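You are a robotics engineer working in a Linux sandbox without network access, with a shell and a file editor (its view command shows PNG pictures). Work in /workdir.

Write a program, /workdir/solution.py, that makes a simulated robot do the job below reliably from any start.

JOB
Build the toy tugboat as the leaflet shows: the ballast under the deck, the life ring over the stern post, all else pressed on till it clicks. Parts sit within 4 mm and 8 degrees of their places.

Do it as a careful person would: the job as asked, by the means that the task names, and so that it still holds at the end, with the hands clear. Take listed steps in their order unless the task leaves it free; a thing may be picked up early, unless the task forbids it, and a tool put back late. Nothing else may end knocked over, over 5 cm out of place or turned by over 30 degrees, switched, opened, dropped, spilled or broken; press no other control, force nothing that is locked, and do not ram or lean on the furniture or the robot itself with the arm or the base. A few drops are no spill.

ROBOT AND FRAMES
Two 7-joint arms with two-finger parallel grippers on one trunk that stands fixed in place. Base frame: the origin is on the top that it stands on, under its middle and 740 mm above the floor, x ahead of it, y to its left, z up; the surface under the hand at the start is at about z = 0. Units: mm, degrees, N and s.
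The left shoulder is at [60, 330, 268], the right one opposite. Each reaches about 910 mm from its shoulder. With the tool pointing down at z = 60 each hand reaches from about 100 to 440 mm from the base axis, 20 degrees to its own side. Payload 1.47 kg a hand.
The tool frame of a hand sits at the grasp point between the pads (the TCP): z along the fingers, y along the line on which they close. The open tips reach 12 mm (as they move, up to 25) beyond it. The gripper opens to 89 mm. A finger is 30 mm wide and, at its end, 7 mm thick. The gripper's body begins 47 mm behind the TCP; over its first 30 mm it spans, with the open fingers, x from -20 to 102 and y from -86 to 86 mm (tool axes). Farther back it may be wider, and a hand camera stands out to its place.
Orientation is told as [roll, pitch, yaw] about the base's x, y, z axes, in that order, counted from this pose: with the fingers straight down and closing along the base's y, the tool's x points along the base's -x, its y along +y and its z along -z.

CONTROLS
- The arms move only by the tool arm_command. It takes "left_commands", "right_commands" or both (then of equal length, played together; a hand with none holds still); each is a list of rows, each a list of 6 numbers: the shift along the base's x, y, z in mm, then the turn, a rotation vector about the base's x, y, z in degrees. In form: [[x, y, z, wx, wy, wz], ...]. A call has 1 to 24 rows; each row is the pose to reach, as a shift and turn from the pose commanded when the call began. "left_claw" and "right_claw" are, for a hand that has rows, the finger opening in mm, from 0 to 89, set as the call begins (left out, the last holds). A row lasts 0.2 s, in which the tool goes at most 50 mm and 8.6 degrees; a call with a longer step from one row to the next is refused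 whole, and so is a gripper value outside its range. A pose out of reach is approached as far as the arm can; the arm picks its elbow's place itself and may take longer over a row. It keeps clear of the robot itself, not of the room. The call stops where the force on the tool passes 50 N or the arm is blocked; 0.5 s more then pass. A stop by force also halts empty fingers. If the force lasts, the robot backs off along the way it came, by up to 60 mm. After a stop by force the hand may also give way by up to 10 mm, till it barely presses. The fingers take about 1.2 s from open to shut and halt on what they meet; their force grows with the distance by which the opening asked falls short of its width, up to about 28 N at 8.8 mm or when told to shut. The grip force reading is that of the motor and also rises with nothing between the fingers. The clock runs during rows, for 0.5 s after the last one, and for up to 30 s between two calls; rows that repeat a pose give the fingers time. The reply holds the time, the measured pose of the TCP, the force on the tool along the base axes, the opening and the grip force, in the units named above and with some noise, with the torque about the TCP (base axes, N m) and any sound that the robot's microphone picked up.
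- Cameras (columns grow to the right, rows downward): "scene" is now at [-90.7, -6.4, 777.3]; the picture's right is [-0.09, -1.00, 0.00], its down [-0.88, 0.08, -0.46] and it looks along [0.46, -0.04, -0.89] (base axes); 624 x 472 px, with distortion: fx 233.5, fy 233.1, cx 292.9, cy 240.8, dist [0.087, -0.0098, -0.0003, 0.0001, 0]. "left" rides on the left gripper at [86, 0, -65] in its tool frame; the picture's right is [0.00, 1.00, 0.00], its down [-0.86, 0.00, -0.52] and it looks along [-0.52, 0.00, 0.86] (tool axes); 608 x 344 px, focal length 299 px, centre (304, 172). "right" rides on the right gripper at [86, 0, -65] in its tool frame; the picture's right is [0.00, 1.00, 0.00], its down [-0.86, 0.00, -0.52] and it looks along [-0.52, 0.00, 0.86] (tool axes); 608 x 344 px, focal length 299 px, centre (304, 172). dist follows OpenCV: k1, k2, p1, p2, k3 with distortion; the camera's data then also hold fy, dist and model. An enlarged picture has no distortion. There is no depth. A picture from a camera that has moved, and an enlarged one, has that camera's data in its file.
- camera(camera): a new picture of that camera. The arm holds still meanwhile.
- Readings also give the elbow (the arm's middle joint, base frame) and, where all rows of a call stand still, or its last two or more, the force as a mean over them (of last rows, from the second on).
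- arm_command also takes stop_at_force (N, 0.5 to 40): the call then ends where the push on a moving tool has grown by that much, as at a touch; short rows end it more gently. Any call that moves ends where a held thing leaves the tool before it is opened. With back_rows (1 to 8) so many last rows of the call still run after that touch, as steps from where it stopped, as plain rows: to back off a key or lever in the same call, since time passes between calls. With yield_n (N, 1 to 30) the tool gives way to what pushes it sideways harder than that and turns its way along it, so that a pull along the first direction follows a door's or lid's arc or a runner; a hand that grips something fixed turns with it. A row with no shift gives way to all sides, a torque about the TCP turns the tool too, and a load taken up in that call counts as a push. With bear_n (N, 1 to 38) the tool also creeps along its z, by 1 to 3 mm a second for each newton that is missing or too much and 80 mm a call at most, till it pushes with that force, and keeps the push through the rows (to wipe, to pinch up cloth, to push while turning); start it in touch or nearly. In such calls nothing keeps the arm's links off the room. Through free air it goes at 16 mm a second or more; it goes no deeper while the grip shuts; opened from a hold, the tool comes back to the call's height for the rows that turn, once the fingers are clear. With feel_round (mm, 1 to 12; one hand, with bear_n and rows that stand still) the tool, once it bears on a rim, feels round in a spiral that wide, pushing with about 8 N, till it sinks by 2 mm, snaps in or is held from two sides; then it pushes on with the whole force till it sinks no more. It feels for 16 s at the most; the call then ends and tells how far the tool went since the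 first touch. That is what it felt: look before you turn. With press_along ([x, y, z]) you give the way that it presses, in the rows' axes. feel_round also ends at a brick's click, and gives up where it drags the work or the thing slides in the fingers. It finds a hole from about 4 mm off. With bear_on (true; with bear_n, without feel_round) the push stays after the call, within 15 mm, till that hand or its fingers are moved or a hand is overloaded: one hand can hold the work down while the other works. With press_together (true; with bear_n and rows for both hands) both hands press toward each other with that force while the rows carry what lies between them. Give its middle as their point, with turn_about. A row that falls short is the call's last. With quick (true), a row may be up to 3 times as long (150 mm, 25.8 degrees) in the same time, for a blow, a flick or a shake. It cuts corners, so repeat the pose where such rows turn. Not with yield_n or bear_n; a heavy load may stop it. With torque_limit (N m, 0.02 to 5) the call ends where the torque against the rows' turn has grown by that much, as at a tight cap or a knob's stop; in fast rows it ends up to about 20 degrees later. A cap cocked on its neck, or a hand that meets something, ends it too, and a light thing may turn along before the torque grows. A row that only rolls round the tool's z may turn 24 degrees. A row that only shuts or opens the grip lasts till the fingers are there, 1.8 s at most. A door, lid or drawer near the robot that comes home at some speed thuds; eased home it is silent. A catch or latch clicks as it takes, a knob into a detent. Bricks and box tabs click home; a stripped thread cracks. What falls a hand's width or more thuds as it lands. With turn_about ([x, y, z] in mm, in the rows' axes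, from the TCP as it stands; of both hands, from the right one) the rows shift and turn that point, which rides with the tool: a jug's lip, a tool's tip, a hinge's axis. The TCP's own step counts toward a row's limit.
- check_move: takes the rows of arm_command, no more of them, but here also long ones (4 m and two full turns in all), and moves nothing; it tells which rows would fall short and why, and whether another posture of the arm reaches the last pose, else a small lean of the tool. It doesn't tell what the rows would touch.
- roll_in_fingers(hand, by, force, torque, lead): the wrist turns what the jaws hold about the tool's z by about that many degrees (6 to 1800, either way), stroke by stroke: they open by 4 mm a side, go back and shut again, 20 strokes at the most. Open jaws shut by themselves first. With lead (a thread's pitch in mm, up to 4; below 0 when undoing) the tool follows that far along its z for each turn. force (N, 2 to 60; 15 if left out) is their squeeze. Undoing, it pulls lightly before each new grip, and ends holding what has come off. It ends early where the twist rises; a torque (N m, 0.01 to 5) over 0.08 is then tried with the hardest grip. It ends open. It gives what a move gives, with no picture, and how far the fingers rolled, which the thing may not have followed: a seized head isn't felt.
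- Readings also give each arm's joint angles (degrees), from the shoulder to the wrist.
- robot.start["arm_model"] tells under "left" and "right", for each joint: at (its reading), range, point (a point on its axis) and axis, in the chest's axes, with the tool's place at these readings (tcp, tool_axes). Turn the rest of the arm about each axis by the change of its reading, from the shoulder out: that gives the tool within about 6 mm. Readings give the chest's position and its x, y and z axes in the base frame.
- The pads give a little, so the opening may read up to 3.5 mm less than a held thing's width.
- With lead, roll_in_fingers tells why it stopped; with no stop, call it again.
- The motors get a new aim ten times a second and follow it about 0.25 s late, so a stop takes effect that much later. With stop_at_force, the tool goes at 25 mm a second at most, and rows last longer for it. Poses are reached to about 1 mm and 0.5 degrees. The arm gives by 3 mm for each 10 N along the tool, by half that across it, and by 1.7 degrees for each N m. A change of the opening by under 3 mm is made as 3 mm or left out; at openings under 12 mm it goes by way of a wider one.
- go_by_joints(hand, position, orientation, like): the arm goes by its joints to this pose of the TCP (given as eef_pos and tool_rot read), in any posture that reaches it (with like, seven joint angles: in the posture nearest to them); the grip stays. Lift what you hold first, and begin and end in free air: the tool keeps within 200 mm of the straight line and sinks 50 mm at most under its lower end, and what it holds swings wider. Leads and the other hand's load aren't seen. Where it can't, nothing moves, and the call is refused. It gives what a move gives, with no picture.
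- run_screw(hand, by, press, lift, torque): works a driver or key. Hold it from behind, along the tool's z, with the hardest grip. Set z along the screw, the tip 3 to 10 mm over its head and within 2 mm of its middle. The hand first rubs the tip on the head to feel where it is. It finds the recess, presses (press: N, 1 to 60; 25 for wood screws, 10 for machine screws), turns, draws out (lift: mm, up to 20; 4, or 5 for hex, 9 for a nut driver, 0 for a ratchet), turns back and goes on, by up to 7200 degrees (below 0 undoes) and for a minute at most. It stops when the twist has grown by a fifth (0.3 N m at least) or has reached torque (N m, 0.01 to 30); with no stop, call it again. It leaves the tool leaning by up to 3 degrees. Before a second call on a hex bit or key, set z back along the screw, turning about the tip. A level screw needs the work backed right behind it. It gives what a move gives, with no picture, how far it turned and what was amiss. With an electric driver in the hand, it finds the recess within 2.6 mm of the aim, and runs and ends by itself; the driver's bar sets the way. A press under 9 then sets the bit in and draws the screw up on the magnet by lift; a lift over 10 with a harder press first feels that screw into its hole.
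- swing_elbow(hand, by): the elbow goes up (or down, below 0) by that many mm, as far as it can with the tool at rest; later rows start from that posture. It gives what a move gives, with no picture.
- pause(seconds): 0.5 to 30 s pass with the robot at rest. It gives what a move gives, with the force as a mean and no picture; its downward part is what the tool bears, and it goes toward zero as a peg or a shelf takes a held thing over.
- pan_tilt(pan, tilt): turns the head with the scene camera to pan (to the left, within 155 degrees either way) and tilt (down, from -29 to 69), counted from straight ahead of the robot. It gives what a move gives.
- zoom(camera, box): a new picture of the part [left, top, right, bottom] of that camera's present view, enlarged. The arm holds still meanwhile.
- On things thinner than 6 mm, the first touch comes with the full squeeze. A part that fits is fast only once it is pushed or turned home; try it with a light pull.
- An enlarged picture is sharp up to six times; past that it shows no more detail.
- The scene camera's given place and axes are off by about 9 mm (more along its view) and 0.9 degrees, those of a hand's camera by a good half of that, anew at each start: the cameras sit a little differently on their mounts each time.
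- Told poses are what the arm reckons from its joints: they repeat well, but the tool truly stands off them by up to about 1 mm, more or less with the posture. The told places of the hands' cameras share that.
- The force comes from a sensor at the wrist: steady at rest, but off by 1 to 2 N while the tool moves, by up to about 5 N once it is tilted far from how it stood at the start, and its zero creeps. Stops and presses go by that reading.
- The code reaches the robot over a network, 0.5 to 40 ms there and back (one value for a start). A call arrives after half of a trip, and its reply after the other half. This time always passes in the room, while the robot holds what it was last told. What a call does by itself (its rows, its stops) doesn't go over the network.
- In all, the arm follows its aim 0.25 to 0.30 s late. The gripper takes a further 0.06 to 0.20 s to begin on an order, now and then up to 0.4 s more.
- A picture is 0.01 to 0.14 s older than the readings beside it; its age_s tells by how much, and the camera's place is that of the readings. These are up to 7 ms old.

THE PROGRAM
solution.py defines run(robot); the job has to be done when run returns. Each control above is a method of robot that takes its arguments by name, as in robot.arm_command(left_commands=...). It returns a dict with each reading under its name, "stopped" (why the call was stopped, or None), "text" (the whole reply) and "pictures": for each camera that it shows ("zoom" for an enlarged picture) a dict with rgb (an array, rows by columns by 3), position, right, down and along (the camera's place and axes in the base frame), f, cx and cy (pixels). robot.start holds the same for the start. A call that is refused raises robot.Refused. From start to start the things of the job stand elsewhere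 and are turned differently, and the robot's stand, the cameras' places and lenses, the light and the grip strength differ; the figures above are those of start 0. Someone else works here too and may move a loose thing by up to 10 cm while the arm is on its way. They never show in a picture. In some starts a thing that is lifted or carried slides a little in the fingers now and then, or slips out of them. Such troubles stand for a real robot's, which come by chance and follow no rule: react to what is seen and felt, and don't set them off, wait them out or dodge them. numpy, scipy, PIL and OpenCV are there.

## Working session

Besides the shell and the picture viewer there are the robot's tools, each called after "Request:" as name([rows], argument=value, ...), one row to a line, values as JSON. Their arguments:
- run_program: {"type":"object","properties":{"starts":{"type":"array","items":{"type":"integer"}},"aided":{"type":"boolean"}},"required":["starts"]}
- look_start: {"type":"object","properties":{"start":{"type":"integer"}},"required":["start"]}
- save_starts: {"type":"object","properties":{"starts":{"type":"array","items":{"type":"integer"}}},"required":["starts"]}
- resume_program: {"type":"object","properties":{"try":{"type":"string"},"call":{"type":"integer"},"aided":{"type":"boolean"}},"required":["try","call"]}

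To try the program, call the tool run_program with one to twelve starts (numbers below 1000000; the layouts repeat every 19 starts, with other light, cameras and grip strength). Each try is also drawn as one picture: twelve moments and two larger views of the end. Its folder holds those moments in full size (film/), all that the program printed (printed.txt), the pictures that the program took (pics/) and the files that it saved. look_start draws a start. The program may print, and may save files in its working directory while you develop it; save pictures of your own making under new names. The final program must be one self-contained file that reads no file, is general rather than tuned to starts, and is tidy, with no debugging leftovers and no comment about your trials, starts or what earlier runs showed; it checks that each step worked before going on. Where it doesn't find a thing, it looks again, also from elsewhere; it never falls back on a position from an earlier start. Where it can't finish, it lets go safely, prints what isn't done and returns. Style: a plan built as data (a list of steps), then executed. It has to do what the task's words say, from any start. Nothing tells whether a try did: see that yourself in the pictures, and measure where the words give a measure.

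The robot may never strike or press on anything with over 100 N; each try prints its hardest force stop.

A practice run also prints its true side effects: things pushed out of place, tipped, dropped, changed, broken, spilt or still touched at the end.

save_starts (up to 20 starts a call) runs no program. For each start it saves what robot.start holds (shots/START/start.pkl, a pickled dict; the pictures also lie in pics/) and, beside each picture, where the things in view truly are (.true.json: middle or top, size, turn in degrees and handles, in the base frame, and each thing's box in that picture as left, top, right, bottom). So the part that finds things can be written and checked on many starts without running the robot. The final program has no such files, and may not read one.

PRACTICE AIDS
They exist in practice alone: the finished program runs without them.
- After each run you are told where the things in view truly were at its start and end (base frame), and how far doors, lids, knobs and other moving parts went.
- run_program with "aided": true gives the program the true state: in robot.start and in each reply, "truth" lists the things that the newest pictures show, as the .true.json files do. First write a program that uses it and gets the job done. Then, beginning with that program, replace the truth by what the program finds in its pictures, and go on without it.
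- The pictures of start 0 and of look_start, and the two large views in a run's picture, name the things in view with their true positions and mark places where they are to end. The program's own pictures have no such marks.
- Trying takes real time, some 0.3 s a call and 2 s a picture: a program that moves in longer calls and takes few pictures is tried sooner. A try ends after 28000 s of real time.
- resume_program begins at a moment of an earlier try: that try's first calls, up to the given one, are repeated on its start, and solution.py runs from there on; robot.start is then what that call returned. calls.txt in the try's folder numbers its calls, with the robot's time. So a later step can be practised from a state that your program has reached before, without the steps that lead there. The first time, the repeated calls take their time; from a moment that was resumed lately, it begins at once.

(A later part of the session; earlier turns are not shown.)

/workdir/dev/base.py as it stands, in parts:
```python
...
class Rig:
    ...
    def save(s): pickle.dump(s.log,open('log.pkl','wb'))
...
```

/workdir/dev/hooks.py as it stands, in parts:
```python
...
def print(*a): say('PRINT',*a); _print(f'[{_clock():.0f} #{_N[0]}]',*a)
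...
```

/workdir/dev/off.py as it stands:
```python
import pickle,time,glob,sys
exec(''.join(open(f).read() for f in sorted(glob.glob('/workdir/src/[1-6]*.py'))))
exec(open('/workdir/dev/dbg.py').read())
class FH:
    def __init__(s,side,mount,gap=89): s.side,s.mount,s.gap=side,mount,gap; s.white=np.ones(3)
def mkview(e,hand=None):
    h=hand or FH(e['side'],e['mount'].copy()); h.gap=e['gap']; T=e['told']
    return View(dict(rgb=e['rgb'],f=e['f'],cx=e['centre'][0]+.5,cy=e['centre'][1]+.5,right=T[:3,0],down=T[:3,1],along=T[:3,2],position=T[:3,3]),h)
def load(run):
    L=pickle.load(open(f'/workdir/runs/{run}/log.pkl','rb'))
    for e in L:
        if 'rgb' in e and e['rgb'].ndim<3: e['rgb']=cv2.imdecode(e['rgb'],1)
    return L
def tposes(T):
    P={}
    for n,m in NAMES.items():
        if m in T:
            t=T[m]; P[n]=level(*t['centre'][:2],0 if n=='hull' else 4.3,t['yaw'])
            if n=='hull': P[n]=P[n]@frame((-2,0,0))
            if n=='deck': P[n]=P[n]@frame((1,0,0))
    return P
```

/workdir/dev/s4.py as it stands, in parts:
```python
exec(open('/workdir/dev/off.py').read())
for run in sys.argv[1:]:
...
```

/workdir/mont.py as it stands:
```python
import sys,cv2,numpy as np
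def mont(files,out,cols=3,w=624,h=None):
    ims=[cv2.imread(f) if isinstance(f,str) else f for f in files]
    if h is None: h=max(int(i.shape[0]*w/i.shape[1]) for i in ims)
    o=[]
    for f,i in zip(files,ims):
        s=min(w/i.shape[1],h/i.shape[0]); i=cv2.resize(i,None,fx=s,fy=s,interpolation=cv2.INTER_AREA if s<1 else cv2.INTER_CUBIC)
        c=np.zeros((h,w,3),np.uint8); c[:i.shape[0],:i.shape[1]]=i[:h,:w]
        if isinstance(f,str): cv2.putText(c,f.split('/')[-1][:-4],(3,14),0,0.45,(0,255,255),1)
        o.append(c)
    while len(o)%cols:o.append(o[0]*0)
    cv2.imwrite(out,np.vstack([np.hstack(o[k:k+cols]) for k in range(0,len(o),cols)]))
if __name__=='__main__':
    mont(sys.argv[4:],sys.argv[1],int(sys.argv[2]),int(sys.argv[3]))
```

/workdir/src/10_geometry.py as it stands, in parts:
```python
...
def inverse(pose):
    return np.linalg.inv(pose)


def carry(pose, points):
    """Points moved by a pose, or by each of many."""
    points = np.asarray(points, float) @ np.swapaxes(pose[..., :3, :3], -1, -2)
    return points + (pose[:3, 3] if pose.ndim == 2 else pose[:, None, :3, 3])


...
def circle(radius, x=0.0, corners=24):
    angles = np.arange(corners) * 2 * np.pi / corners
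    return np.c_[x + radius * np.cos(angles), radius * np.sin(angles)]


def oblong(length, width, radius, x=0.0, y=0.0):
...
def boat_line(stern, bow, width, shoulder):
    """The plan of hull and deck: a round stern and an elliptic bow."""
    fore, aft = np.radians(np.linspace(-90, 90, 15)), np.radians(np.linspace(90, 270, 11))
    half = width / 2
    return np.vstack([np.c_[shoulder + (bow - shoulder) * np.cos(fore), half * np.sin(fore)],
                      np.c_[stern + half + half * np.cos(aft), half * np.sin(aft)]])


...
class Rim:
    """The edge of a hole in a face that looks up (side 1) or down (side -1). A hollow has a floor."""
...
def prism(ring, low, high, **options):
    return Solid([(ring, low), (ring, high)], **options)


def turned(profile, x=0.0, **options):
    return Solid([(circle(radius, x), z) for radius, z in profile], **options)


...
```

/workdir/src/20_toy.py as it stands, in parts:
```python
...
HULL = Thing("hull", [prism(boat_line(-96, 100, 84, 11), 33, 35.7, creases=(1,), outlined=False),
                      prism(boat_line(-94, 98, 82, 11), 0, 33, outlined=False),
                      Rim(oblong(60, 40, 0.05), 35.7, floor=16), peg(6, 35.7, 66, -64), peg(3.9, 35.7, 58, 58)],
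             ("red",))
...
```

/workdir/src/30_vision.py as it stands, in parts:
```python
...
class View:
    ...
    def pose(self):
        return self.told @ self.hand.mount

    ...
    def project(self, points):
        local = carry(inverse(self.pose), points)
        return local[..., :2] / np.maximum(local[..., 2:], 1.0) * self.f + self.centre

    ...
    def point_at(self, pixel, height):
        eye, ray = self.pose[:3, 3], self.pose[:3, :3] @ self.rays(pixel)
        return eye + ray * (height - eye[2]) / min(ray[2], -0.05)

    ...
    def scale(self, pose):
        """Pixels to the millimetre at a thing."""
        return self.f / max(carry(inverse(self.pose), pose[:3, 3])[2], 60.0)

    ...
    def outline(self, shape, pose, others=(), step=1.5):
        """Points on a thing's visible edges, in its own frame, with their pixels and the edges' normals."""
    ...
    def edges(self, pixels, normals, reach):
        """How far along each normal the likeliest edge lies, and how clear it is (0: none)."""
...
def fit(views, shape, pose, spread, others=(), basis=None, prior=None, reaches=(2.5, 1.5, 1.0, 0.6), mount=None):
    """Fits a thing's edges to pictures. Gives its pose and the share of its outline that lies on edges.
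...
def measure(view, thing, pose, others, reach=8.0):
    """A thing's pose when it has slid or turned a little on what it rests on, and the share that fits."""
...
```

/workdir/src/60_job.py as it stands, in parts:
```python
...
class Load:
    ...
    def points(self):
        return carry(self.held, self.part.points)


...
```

Request:
run_program(starts=[0,1], aided=true)

```text
start 0: the program ran to its end; ended at 155 s after 123 calls; force stops 0; side effects: none; picture: runs/013_start0/film.png
truly, at the start (base frame, mm): tugboat hull middle [209.0, -58.0, 33.0], turned -85.0 degrees; ballast block middle [194.0, 264.0, 13.0], turned -83.0 degrees; life ring middle [203.0, 188.0, 9.0], turned -83.0 degrees; tugboat deck middle [281.0, 210.0, 15.0], turned -83.0 degrees; tugboat cabin middle [281.0, -298.0, 20.0], turned -92.0 degrees; wheelhouse middle [278.0, -372.0, 19.0], turned -92.0 degrees; wheelhouse roof middle [275.0, -444.0, 13.0], turned -92.0 degrees; roof lamp middle [194.0, -439.0, 15.0], turned -92.0 degrees; tugboat funnel middle [199.0, -295.0, 29.0], turned -92.0 degrees; funnel top middle [196.0, -367.0, 11.0], turned -92.0 degrees; toy sailor middle [211.0, 128.0, 22.0], turned -83.0 degrees; tugboat leaflet middle [482.0, -40.0, 133.0], turned -98.0 degrees; deck tray middle [244.0, 205.0, 6.0], turned -83.0 degrees
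truly, at the end (base frame, mm): tugboat hull middle [210.0, -57.0, 33.0], turned -85.0 degrees; ballast block middle [210.0, -55.0, 25.0], turned -85.0 degrees; life ring middle [203.0, 188.0, 9.0], turned -83.0 degrees; tugboat deck middle [281.0, 210.0, 15.0], turned -83.0 degrees; tugboat cabin middle [281.0, -298.0, 20.0], turned -92.0 degrees; wheelhouse middle [278.0, -372.0, 19.0], turned -92.0 degrees; tugboat funnel middle [199.0, -295.0, 29.0], turned -92.0 degrees; funnel top middle [196.0, -367.0, 11.0], turned -92.0 degrees; toy sailor middle [211.0, 128.0, 22.0], turned -83.0 degrees; tugboat leaflet middle [482.0, -40.0, 133.0], turned -98.0 degrees; deck tray middle [244.0, 205.0, 6.0], turned -83.0 degrees; cabin tray middle [238.0, -369.0, 6.0], turned -92.0 degrees; yellow t-shirt middle [309.0, 449.0, 42.0], its own corners (two of the hem, then the upper outer ends) [[309.0, 523.0, 5.0], [323.0, 450.0, 5.0], [216.0, 396.0, 5.0], [394.0, 499.0, 5.0]], the middle of its top edge [300.0, 370.0, 11.0], 19% lying open
[108 #74] Setback: the hull isn't where it was.
[114 #80] Setback: the hull isn't where it was.
[120 #86] Setback: the hull isn't where it was.
[134 #99] Setback: the ballast isn't on its seat.
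[140 #107] Setback: the ballast needs another grasp.
[140 #107] Setback: no hand can take the ballast where it lies.
[147 #115] Setback: the ballast needs another grasp.
[147 #115] Setback: no hand can take the ballast where it lies.
[154 #123] Setback: the ballast needs another grasp.
[154 #123] Setback: no hand can take the ballast where it lies.
[154 #123] Not done: ballast, deck, funnel, cabin, sailor, life ring, funnel top, wheelhouse, roof, lamp

start 1: the program ran to its end; ended at 162 s after 148 calls; force stops 0; side effects: none; picture: runs/013_start1/film.png
truly, at the start (base frame, mm): tugboat hull middle [384.0, 196.0, 33.0], turned -94.0 degrees; ballast block middle [626.0, 474.0, 13.0], turned -135.0 degrees; life ring middle [572.0, 420.0, 9.0], turned -135.0 degrees; tugboat deck middle [637.0, 372.0, 15.0], turned -135.0 degrees; tugboat cabin middle [283.0, 4.0, 20.0], turned -137.0 degrees; wheelhouse middle [229.0, -46.0, 19.0], turned -137.0 degrees; wheelhouse roof middle [176.0, -95.0, 13.0], turned -137.0 degrees; roof lamp middle [121.0, -34.0, 15.0], turned -137.0 degrees; tugboat funnel middle [227.0, 64.0, 29.0], turned -137.0 degrees; funnel top middle [174.0, 15.0, 11.0], turned -137.0 degrees; toy sailor middle [529.0, 377.0, 22.0], turned -135.0 degrees; tugboat leaflet middle [593.0, 62.0, 133.0], turned -134.0 degrees; deck tray middle [610.0, 398.0, 6.0], turned -135.0 degrees; cabin tray middle [203.0, -16.0, 6.0], turned -137.0 degrees
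truly, at the end (base frame, mm): tugboat hull middle [386.0, 195.0, 33.0], turned -93.0 degrees; ballast block middle [386.0, 198.0, 25.0], turned -93.0 degrees; life ring middle [572.0, 420.0, 9.0], turned -135.0 degrees; tugboat deck middle [637.0, 372.0, 15.0], turned -135.0 degrees; tugboat cabin middle [283.0, 4.0, 20.0], turned -137.0 degrees; wheelhouse middle [229.0, -46.0, 19.0], turned -137.0 degrees; wheelhouse roof middle [176.0, -95.0, 13.0], turned -137.0 degrees; roof lamp middle [121.0, -34.0, 15.0], turned -137.0 degrees; tugboat funnel middle [227.0, 64.0, 29.0], turned -137.0 degrees; funnel top middle [174.0, 15.0, 11.0], turned -137.0 degrees; toy sailor middle [529.0, 377.0, 22.0], turned -135.0 degrees; tugboat leaflet middle [593.0, 62.0, 133.0], turned -134.0 degrees; cabin tray middle [203.0, -16.0, 6.0], turned -137.0 degrees; deck tray middle [610.0, 398.0, 6.0], turned -135.0 degrees
[112 #76] Setback: the ballast isn't on its seat.
[117 #84] Setback: the ballast isn't where it was.
[123 #92] Setback: the ballast isn't where it was.
[129 #100] Setback: the ballast isn't where it was.
[134 #108] Setback: the ballast isn't where it was.
[140 #116] Setback: the ballast isn't where it was.
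[145 #124] Setback: the ballast isn't where it was.
[150 #132] Setback: the ballast isn't where it was.
[156 #140] Setback: the ballast isn't where it was.
[161 #148] Setback: the ballast isn't where it was.
[161 #148] Not done: ballast, deck, funnel, cabin, sailor, life ring, funnel top, wheelhouse, roof, lamp
```

```bash
cd /workdir && head -40 runs/013_start0/trace.txt | cut -c1-260; echo; head -24 runs/013_start1/trace.txt| cut -c1-260; ls runs/013_start0 runs/013_start1; head -c 2500 runs/013_start0/calls.txt
```

```text
[  56.0 #42] calibrate right [208.43 -56.85  -0.01 -85.32   0.08] 0.91 [-3.98 -1.47 -3.91 -0.01  0.06  0.04] ([209.0, -58.0, 33.0], -85.0, 0)
[  81.1 #56] calibrate left [209.67 -56.33  -0.02 -85.66   0.05] 0.83 [ 0.71  0.75 -0.5  -0.25 -0.11  0.77] ([209.0, -58.0, 33.0], -85.0, 0)
[  89.9 #59]     cannot right 10 right hand would fall short: row 8 (row 8: the arm would meet the robot's body; short by 42.0 mm and 2.0 degrees; another posture of the arm
[  89.9 #61] == ballast right [611.  77.  39. -77.   0.   0.] w 14 top 349.0
[  97.5 #66]   locate ballast [192.97 263.33   3.21  96.81   0.  ] [0.98, 0.98, 0.31, 0.23, 0.3, 0.25] ([194.0, 264.0, 13.0], -83.0, 0)
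[ 103.3 #68]     right {'stop_at_force': 5}  [193.5 262.7  38. ] F [-0.2  0.1  0.5] gap 23.6 []
[ 104.4 #70]   held ballast 0.94 gap 13.9
[ 108.3 #73]   insert [312.4  61.3  50.8 -56.9  -0.3  -0. ] [-82.  26. 142. 157. -22.  46.  74.]
[ 108.3 #74]   hull [208.37 -57.09  -0.36 -85.42   0.  ] 0.72 ([209.0, -58.0, 33.0], -85.0, 0)
[ 108.3 #74] PRINT Setback: the hull isn't where it was.
[ 114.2 #79]   insert [311.2  61.4  51.1 -57.9  -0.3  -0. ] [-82.  26. 142. 157. -22.  46.  75.]
[ 114.2 #80]   hull [208.62 -53.09   0.72  93.66   0.  ] 0.27 ([209.0, -58.0, 33.0], -85.0, 0)
[ 114.2 #80] PRINT Setback: the hull isn't where it was.
[ 120.4 #85]   insert [311.2  61.4  52.1 -56.5  -0.3  -0. ] [-82.  27. 142. 157. -23.  46.  74.]
[ 120.4 #86]   hull [208.13 -57.15  -0.13 -85.37   0.  ] 0.72 ([209.0, -58.0, 33.0], -85.0, 0)
[ 120.4 #86] PRINT Setback: the hull isn't where it was.
[ 126.5 #91]   insert [311.4  61.5  51.9 -56.6  -0.3  -0. ] [-82.  26. 142. 157. -22.  47.  74.]
[ 126.5 #92]   hull [208.28 -57.27  -0.09 -85.35   0.  ] 0.75 ([209.0, -58.0, 33.0], -85.0, 0)
[ 126.5 #93]   slip ballast [ 0.   -0.14 -0.03 -0.42  0.01  0.07] 0.92
[ 131.3 #96]     right {'stop_at_force': 8} stop [208.9 -56.1  49.5] F [0.2 0.  1.3] gap 13.9 []
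[ 133.9 #99]   hull [208.94 -55.82  -0.08 -85.4    0.  ] 0.77 ([210.0, -57.0, 33.0], -85.0, 0)
[ 133.9 #99]   seat ballast [ 0.  0.  0.  0.  0. -0.] 0.0 ([210.0, -55.0, 25.0], -85.0, 0)
[ 133.9 #99] PRINT Setback: the ballast isn't on its seat.
[ 136.4 #104] == ballast right [311.  62.  51. -62.   0.   0.] w 14 top 291.0
[ 140.1 #107]   locate ballast [210.41 -53.51  35.03 -85.53  90.  ] [0.0, 0.0, 0.55, 0.61, 0.0, 0.0] ([210.0, -55.0, 25.0], -85.0, 0)
[ 140.1 #107] PRINT Setback: the ballast needs another grasp.
[ 140.1 #107] PRINT Setback: no hand can take the ballast where it lies.
[ 143.8 #112] == ballast right [310.  62.  51. -62.   0.   0.] w 14 top 292.0
[ 147.1 #115]   locate ballast [210.62 -53.56  35.03 -85.57  90.  ] [0.0, 0.0, 0.52, 0.61, 0.0, 0.0] ([210.0, -55.0, 25.0], -85.0, 0)
[ 147.1 #115] PRINT Setback: the ballast needs another grasp.
[ 147.1 #115] PRINT Setback: no hand can take the ballast where it lies.
[ 150.2 #120] == ballast right [311.  62.  51. -62.   0.   0.] w 14 top 292.0
[ 154.1 #123]   locate ballast [210.25 -53.13  35.   -85.48  90.  ] [0.0, 0.0, 0.54, 0.65, 0.0, 0.0] ([210.0, -55.0, 25.0], -85.0, 0)
[ 154.1 #123] PRINT Setback: the ballast needs another grasp.
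[ 154.1 #123] PRINT Setback: no hand can take the ballast where it lies.
[ 154.1 #123] PRINT Not done: ballast, deck, funnel, cabin, sailor, life ring, funnel top, wheelhouse, roof, lamp
[ 154.1 #123] end, real 425

[  60.1 #42] calibrate right [385.79 198.25   0.04 -93.51   0.14] 0.83 [ 0.29 -2.06 -5.04  0.09  0.25 -0.06] ([384.0, 196.0, 33.0], -94.0, 0)
[  85.4 #55] calibrate left [383.84 197.76  -0.02 -93.77   0.06] 0.92 [ 0.68  3.4   5.41 -0.05 -0.47  0.  ] ([384.0, 196.0, 33.0], -94.0, 0)
[  85.4 #57] == ballast left [584.  14.  39. -59.   0.   0.] w 14 top 178.0
[  94.0 #61]   locate ballast [625.16 474.34   3.4   44.93   0.  ] [0.99, 0.99, 0.39, 0.27, 0.35, 0.15] ([626.0, 474.0, 13.0], -135.0, 0)
[  99.1 #63]     left {'stop_at_force': 5}  [624.9 474.7  37.9] F [0.  0.2 0.4] gap 23.7 []
[ 100.5 #65]   held ballast 0.89 gap 14.1
[ 104.6 #68]   insert [349.6 -22.2  50.4  17.2   0.   -0.1] [-11. -16.  33. 150.  12.  44.   8.]
[ 104.6 #69]   hull [384.11 197.95  -0.33 -93.76   0.  ] 0.82 ([384.0, 196.0, 33.0], -94.0, 0)
[ 104.6 #70]   slip ballast [ 0.11  0.29 -0.13 -0.37 -0.03  2.54] 0.87
[ 109.6 #73]     left {'stop_at_force': 8} stop [385.1 198.2  49.1] F [0.1 0.2 0.9] gap 14.1 []
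[ 111.8 #76]   hull [385.38 197.63  -0.22 -93.41   0.  ] 0.79 ([386.0, 195.0, 33.0], -93.0, 0)
[ 111.8 #76]   seat ballast [0. 0. 0. 0. 0. 0.] 0.0 ([386.0, 198.0, 25.0], -93.0, 0)
[ 111.8 #76] PRINT Setback: the ballast isn't on its seat.
[ 114.0 #81] == ballast left [348. -22.  53.  22.  -7.   0.] w 14 top 292.0
[ 117.4 #84]   locate ballast [383.42 198.42  16.    90.     0.  ] [0.0] ([386.0, 198.0, 25.0], -93.0, 0)
[ 117.4 #84] PRINT Setback: the ballast isn't where it was.
[ 119.6 #89] == ballast left [349. -22.  51.  22.   0.   0.] w 14 top 291.0
[ 123.0 #92]   locate ballast [ 386.81  195.78   34.94 -108.75   90.  ] [0.0, 0.31, 0.0, 0.24, 0.0, 0.0] ([386.0, 198.0, 25.0], -93.0, 0)
[ 123.0 #92] PRINT Setback: the ballast isn't where it was.
[ 125.1 #97] == ballast left [348. -22.  53.  22.  -7.   0.] w 14 top 293.0
[ 128.6 #100]   locate ballast [383.28 198.39  16.    90.     0.  ] [0.0] ([386.0, 198.0, 25.0], -93.0, 0)
[ 128.6 #100] PRINT Setback: the ballast isn't where it was.
[ 130.7 #105] == ballast left [350. -22.  51.  22.   0.   0.] w 14 top 292.0
[ 134.1 #108]   locate ballast [377.72 195.68  35.    86.6   90.  ] [0.0, 0.54, 0.0, 0.56, 0.0] ([386.0, 198.0, 25.0], -93.0, 0)
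runs/013_start0:
066_locate_ballast.jpg
070_held_ballast.jpg
074_hull.jpg
080_hull.jpg
086_hull.jpg
092_hull.jpg
093_slip_ballast.jpg
099_hull.jpg
099_seat_ballast.jpg
107_locate_ballast.jpg
115_locate_ballast.jpg
123_locate_ballast.jpg
calls.txt
film
film.png
log.pkl
pics
printed.txt
solution.py
trace.txt

runs/013_start1:
061_locate_ballast.jpg
065_held_ballast.jpg
069_hull.jpg
070_slip_ballast.jpg
076_hull.jpg
076_seat_ballast.jpg
084_locate_ballast.jpg
092_locate_ballast.jpg
100_locate_ballast.jpg
108_locate_ballast.jpg
116_locate_ballast.jpg
124_locate_ballast.jpg
132_locate_ballast.jpg
140_locate_ballast.jpg
148_locate_ballast.jpg
calls.txt
film
film.png
log.pkl
pics
printed.txt
solution.py
trace.txt
1 0.4 s check_move
2 3.5 s arm_command
3 3.7 s check_move
4 4.9 s arm_command
5 10.2 s arm_command
6 12.9 s arm_command
7 13.1 s check_move
8 15.4 s arm_command
9 15.4 s camera
10 15.9 s check_move
11 18.6 s arm_command
12 18.6 s camera
13 19.1 s check_move
14 22.1 s arm_command
15 22.1 s camera
16 22.6 s check_move
17 24.3 s arm_command
18 24.3 s camera
19 24.7 s check_move
20 28.1 s arm_command
21 28.3 s check_move
22 30.4 s arm_command
23 30.4 s camera
24 30.8 s check_move
25 33.6 s arm_command
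26 33.6 s camera
27 33.9 s check_move
28 36.9 s arm_command
29 36.9 s camera
30 37.2 s check_move
31 39.8 s arm_command
32 39.8 s camera
33 43.0 s check_move
34 45.3 s arm_command
35 45.3 s zoom
36 45.5 s check_move
37 48.9 s arm_command
38 48.9 s zoom
39 49.1 s check_move
40 54.5 s arm_command
41 56.0 s arm_command
42 56.0 s zoom
43 56.4 s check_move
44 61.7 s arm_command
45 64.0 s arm_command
46 64.2 s check_move
47 69.5 s arm_command
48 70.5 s arm_command
49 70.5 s zoom
50 70.7 s check_move
51 74.1 s arm_command
52 74.1 s zoom
53 74.3 s check_move
54 79.6 s arm_command
55 81.1 s arm_command
56 81.2 s zoom
57 84.9 s check_move
58 89.9 s arm_command
59 90.0 s check_move
60 90.0 s check_move
61 90.2 s check_move
62 95.5 s arm_command
63 96.6 s arm_command
64 97.5 s arm_command
65 97.5 s camera
66 97.9 s zoom
67 100.4 s arm_command
68 103.3 s arm_command
69 104.4 s arm_command
70 104.4 s zoom
71 104.7 s check_move
72 106.0 s arm_command
73 108.3 s arm_command
74 108.3 s zoom
75 108.7 s check_move
76 110.8 s arm_command
77 110.8 s camera
78 112.0 s check_move
79 114.2 s arm_command
80 114.2 s zoom
81 114.6 s check_move
82 116.7 s arm_command
83 116.7 s camera
84 118.2 s check_move
85 120.4 s arm_command
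86 120.4 s zoom
87 120.8 s check_move
88 123.0 s arm_command
89 123.0 s camera
90 124.4 s check_move
91 126.5 s arm_command
92 126.5 s zoom
93 126.7 s zoom
94 128.0 s arm_command
95 129.2 s arm_command
96 131.3 s arm_command
97 132.8 s arm_command
98 133.9 s arm_command
99 133.9 s zoom
100 134.3 s check_move
101 136.4 s arm_command
102 136.4 s camera
103 137.8 s check_move
104 137.9 s check_move
105 140.1 s arm_command
106 140.1 s camera
107 140.5 s zoom
108 141.6 s check_move
109 143.8 s arm_command
110 143.8 s camera
111 144.8 s check_move
112 144.9 s check_move
113 147.1 s arm_command
114 147.1 s camera
115 147.4 s zoom
116 148.1 s check_move
117 150.2 s arm_command
118 150.2 s camera
119 151.8 s check_move
120 151.9 s check_move
121 154.1 s arm_command
122 154.1
```

```bash
cd /workdir && python3 mont.py /tmp/m.png 2 800 runs/013_start0/{074_hull,093_slip_ballast,099_hull,107_locate_ballast}.jpg runs/013_start1/{069_hull,076_hull}.jpg
```

```text
(no output)
```

View /tmp/m.png

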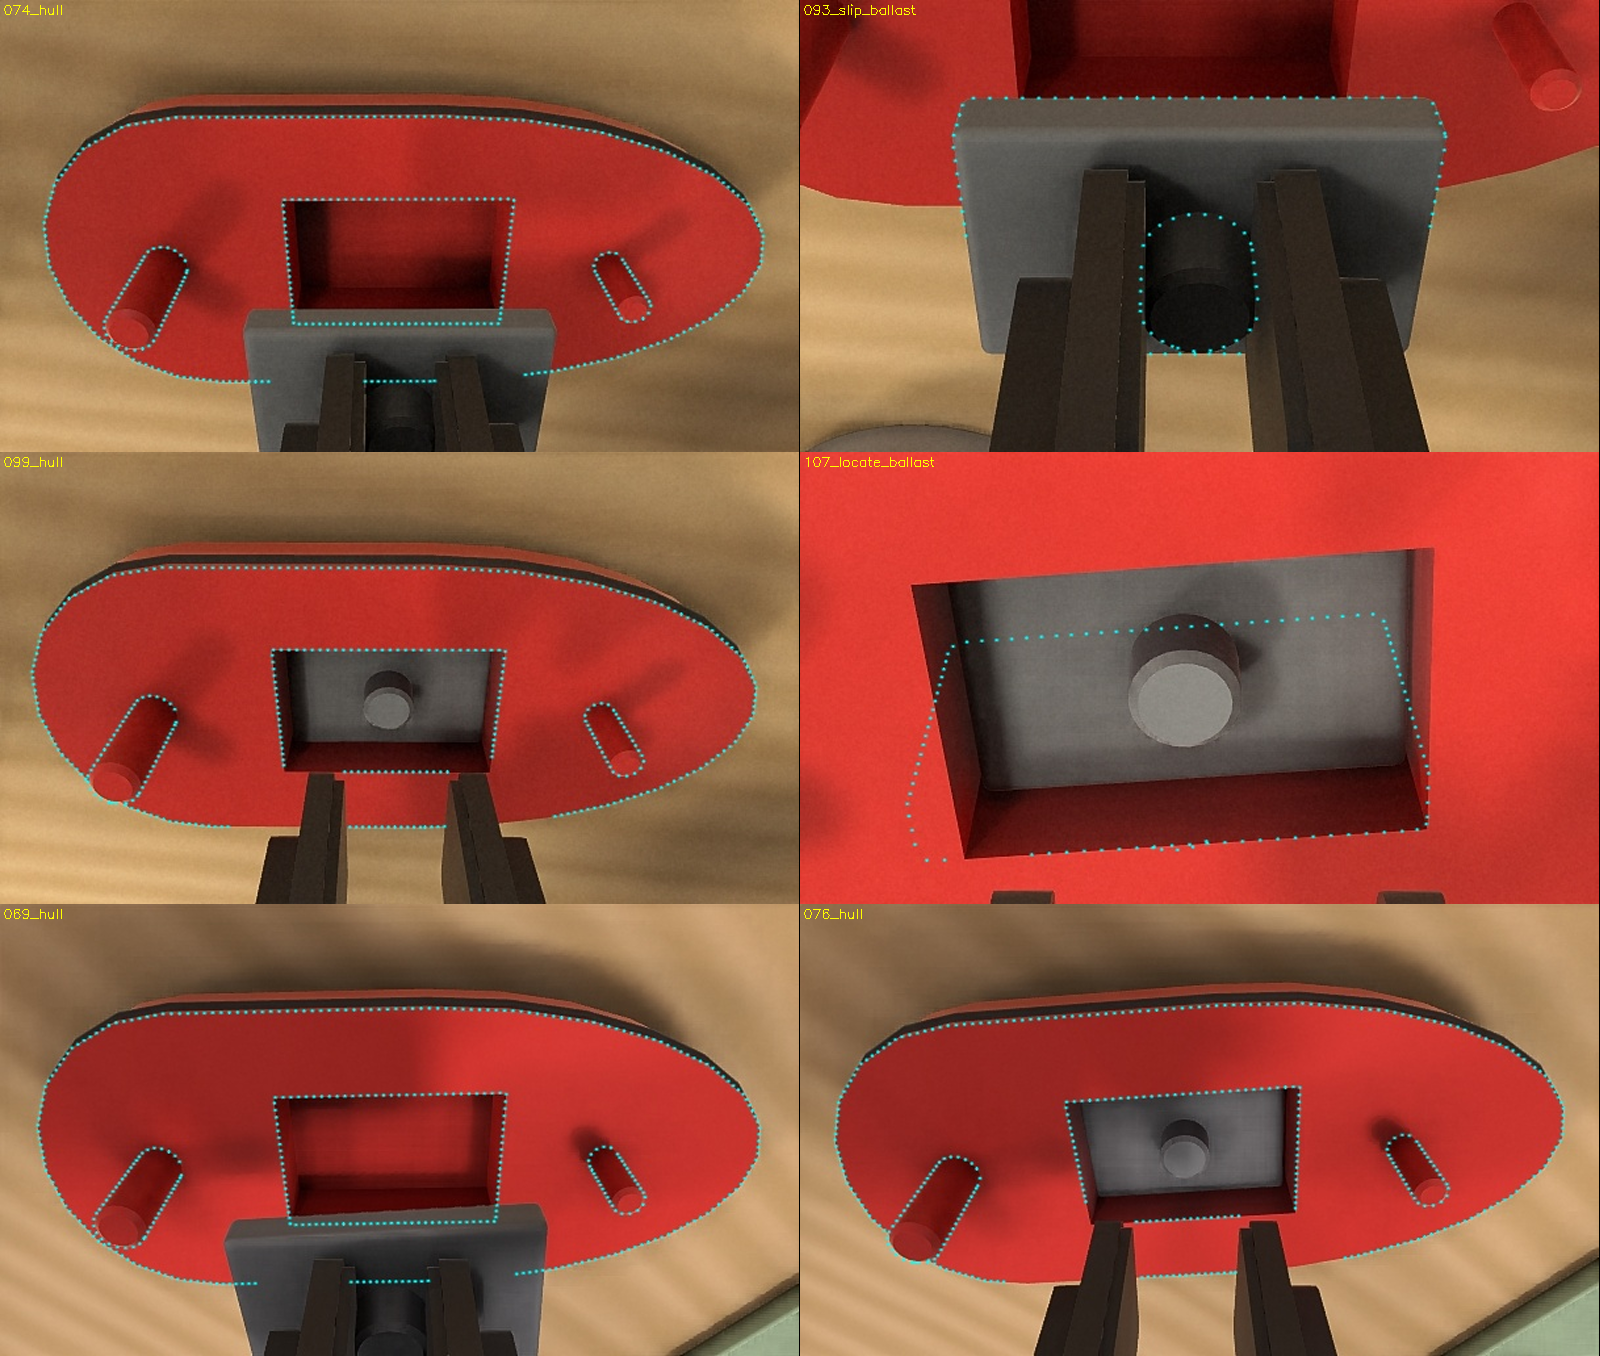

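View /workdir/runs/013_start0/film.png

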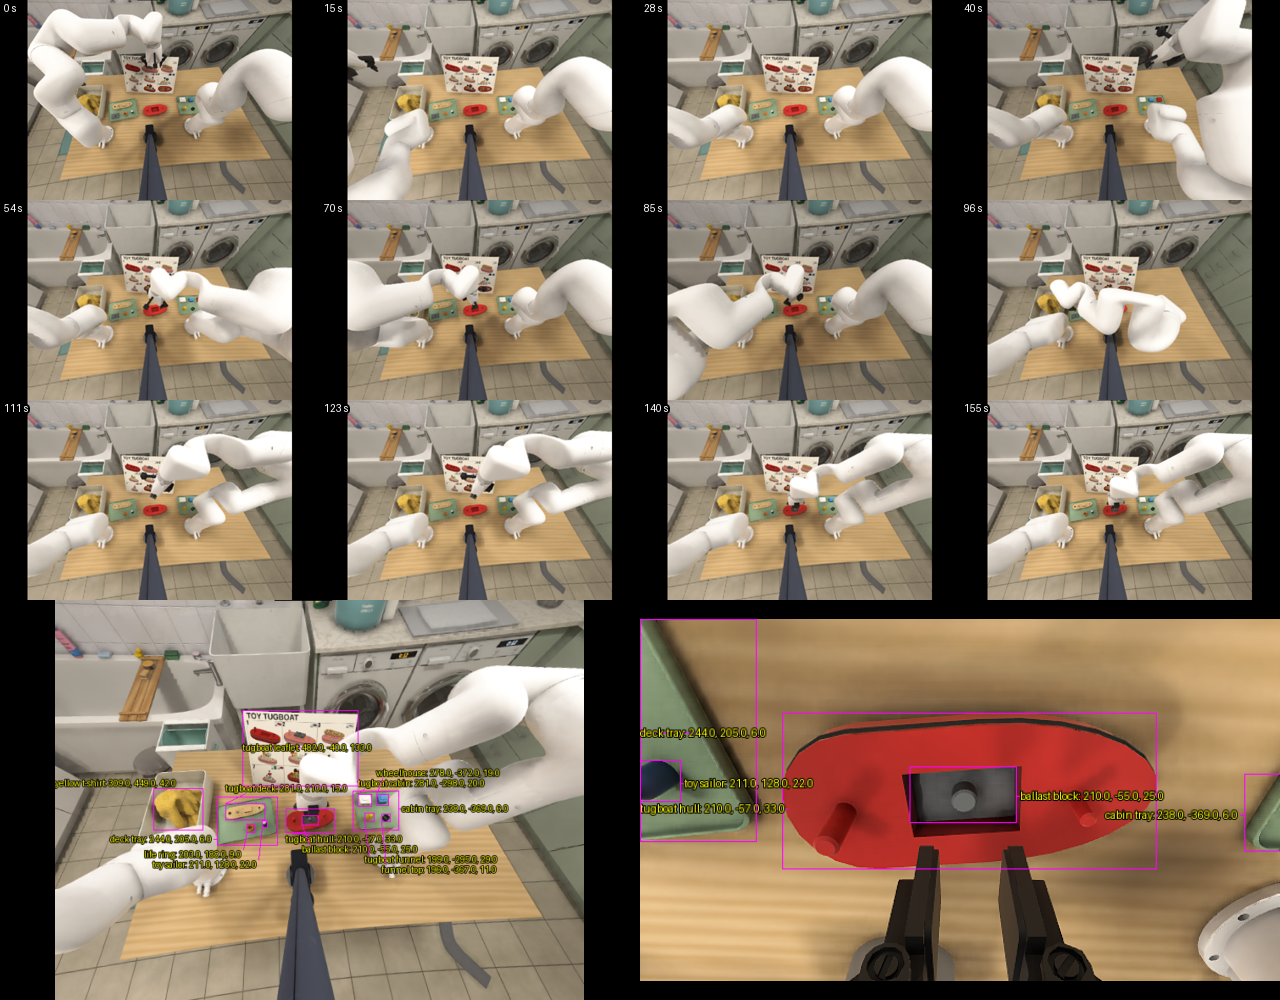

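```bash
cd /workdir && cat > dev/h2.py <<'E'
exec(open('/workdir/dev/off.py').read())
im=np.full((900,1900,3),255,np.uint8); P=[]
for run in ('013_start0','013_start1'):
  for e in load(run):
    if e['tag'] not in('hull',) or e['n']==80: continue
    v=mkview(e); pose=e['things'][0][1]
    pts,px,nm=v.outline(HULL.shape,pose,(),0.7)
    off,cl=v.edges(px,nm,max(1.5,1.8*v.scale(pose)))
    f=px+off[:,None]*nm
    top=np.abs(pts[:,2]-35.7)<0.01
    W=np.array([v.point_at(u,35.7+pose[2,3]) for u in f[top&(cl>.5)]]); L=carry(inverse(pose),W); P.append(L)
    err=np.abs(off)/v.scale(pose)
    print(run,e['n'],len(pts),'top',top.sum(),'unclear top',(cl[top]==0).mean().round(2),'err>.36',(err[top]>.36).mean().round(2),'posts unclear',(cl[~top]==0).mean().round(2),(err[~top]>.36).mean().round(2))
P=np.vstack(P)
for p in P: cv2.circle(im,(int(950+9*p[0]),int(450-9*p[1])),1,(0,0,255),-1)
M=HULL.shape[0].points[:26]
cv2.polylines(im,[np.int32(np.c_[950+9*M[:,0],450-9*M[:,1]])],True,(255,0,0),1)
for m in M: cv2.circle(im,(int(950+9*m[0]),int(450-9*m[1])),4,(255,0,0),1)
cv2.imwrite('/tmp/m.png',im); np.save('/tmp/hp.npy',P)
E
python3 dev/h2.py
```

```text
013_start0 74 1117 top 928 unclear top 0.03 err>.36 0.41 posts unclear 0.01 0.43
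013_start0 86 1120 top 931 unclear top 0.12 err>.36 0.29 posts unclear 0.02 0.49
013_start0 92 1121 top 932 unclear top 0.13 err>.36 0.26 posts unclear 0.01 0.43
013_start0 99 1036 top 842 unclear top 0.0 err>.36 0.23 posts unclear 0.01 0.52
013_start1 69 1115 top 924 unclear top 0.13 err>.36 0.22 posts unclear 0.0 0.29
013_start1 76 1019 top 827 unclear top 0.0 err>.36 0.22 posts unclear 0.0 0.34
```

View /tmp/m.png

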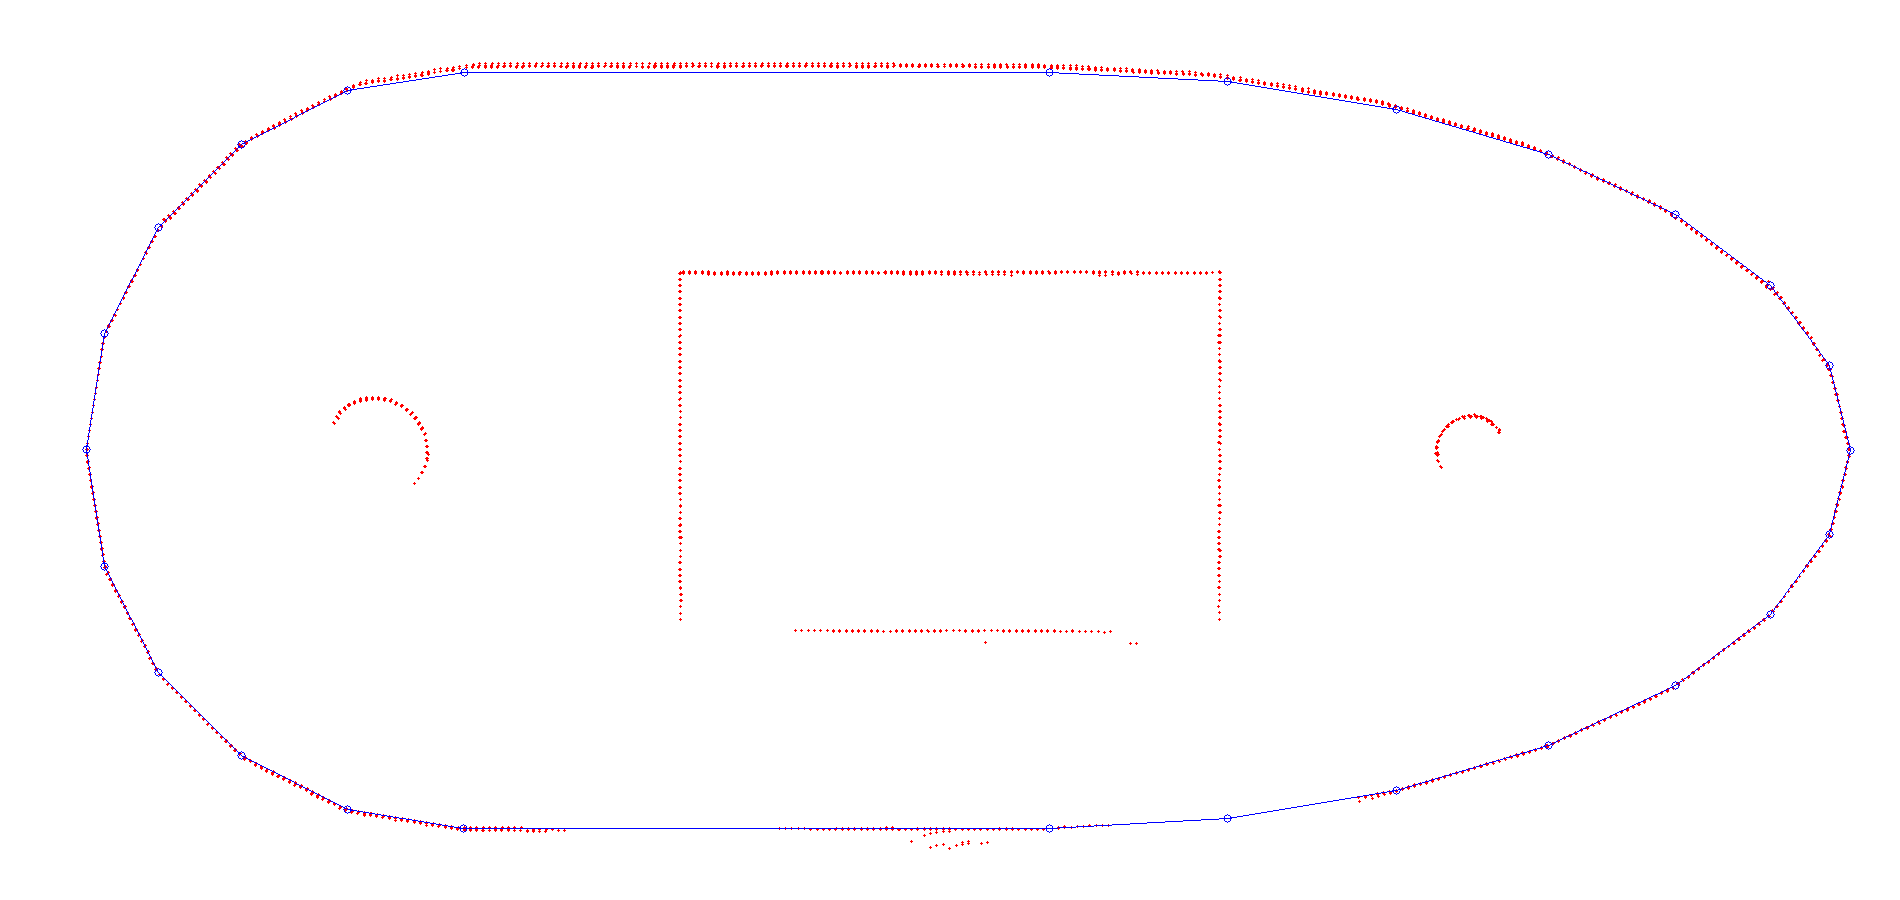

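```bash
cd /workdir && cat > dev/h3.py <<'E'
exec(open('/workdir/dev/off.py').read())
V=[]
for run in ('013_start0','013_start1'):
  L=load(run)
  for e in L:
    if e['tag']=='hull' and e['n']in(99,76): V.append((mkview(e),e['things'][0][1]))
  C=[e for e in L if e['tag']=='cal']; hp=V[-1][1]
  for e in C:
    v=mkview(e); V.append((v,measure(v,HULL,hp,())[0]))
def shape(zs=34.3,h1=66,r1=6,c1=1.1,h2=58,r2=3.9,c2=1.1,x1=-64,x2=58):
    return [prism(boat_line(-96,100,84,11),zs,35.7),prism(boat_line(-94,98,82,11),0,33,outlined=False),Rim(oblong(60,40,.05),35.7,floor=16),
      turned([(r1,35.7),(r1,h1-c1),(r1-c1,h1)],x1),turned([(r2,35.7),(r2,h2-c2),(r2-c2,h2)],x2)]
def cost(sh,refit=False,sel=None):
    E=[]
    for k,(v,p) in enumerate(V):
        if refit: p=fit([v],sh,p,[5,5,.5,.15,.15,5],reaches=(1.5,1,.6))[0]; V[k]=(v,p)
        pts,px,nm=v.outline(sh,p,(),0.7); off,cl=v.edges(px,nm,max(1.5,1.5*v.scale(p)))
        e=np.where(cl>0,np.minimum(np.abs(off)/v.scale(p),1),1)
        E.append(e[sel(pts)] if sel else e)
    return np.concatenate(E).mean().round(3)
for zs in (33.5,34,34.3,34.6,35): print('zs',zs,cost(shape(zs),True))
cost(shape(34.3),True)
s1=lambda p:(p[:,2]>35.8)&(p[:,0]<0); s2=lambda p:(p[:,2]>35.8)&(p[:,0]>0)
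for k,vals,s in (('h1',(64,65,65.5,66,66.5,67),s1),('r1',(5.6,5.8,6,6.2),s1),('c1',(.5,1,1.5,2),s1),('x1',(-64.3,-64,-63.7),s1),('h2',(56,57,57.5,58,58.5,59),s2),('r2',(3.6,3.8,4,4.2),s2),('c2',(.5,1,1.5,2),s2),('x2',(57.7,58,58.3),s2)):
    print(k,[(x,float(cost(shape(**{k:x}),sel=s))) for x in vals])
E
python3 dev/h3.py
```

```text
zs 33.5 0.126
zs 34 0.131
zs 34.3 0.137
zs 34.6 0.144
zs 35 0.153
h1 [(64, 0.412), (65, 0.377), (65.5, 0.337), (66, 0.329), (66.5, 0.368), (67, 0.409)]
r1 [(5.6, 0.418), (5.8, 0.343), (6, 0.329), (6.2, 0.438)]
c1 [(0.5, 0.377), (1, 0.336), (1.5, 0.33), (2, 0.371)]
x1 [(-64.3, 0.397), (-64, 0.329), (-63.7, 0.41)]
h2 [(56, 0.351), (57, 0.353), (57.5, 0.34), (58, 0.32), (58.5, 0.308), (59, 0.332)]
r2 [(3.6, 0.431), (3.8, 0.325), (4, 0.334), (4.2, 0.434)]
c2 [(0.5, 0.313), (1, 0.313), (1.5, 0.336), (2, 0.351)]
x2 [(57.7, 0.341), (58, 0.32), (58.3, 0.42)]
```

```bash
cd /workdir && cat >> dev/h3.py <<'E'
for zs in (32,32.5,33,33.5): print('zs',zs,cost(shape(zs),True))
ims=[]
for k in (0,7):
    v,p=V[k]; sh=shape(33.5); p=fit([v],sh,p,[5,5,.5,.15,.15,5],reaches=(1.5,1,.6))[0]
    for c in ((-64,0,50),(58,0,46),(0,42,34)):
        u=v.project(carry(p,c)); r=45; x0,y0=int(u[0]-r),max(0,int(u[1]-r))
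        im=cv2.resize(np.ascontiguousarray(v.rgb[y0:y0+2*r,x0:x0+2*r,::-1]),None,fx=6,fy=6,interpolation=cv2.INTER_CUBIC)
        _,px,_=v.outline(sh,p,(),2)
        for q in px: cv2.circle(im,tuple(np.int32((q-[x0,y0]+.5)*6).tolist()),2,(255,255,0),-1)
        ims.append(cv2.resize(im,(540,540)))
cv2.imwrite('/tmp/m.png',np.vstack([np.hstack(ims[:3]),np.hstack(ims[3:])]))
E
python3 dev/h3.py | tail -4
```

```text
zs 32 0.145
zs 32.5 0.131
zs 33 0.124
zs 33.5 0.126
```

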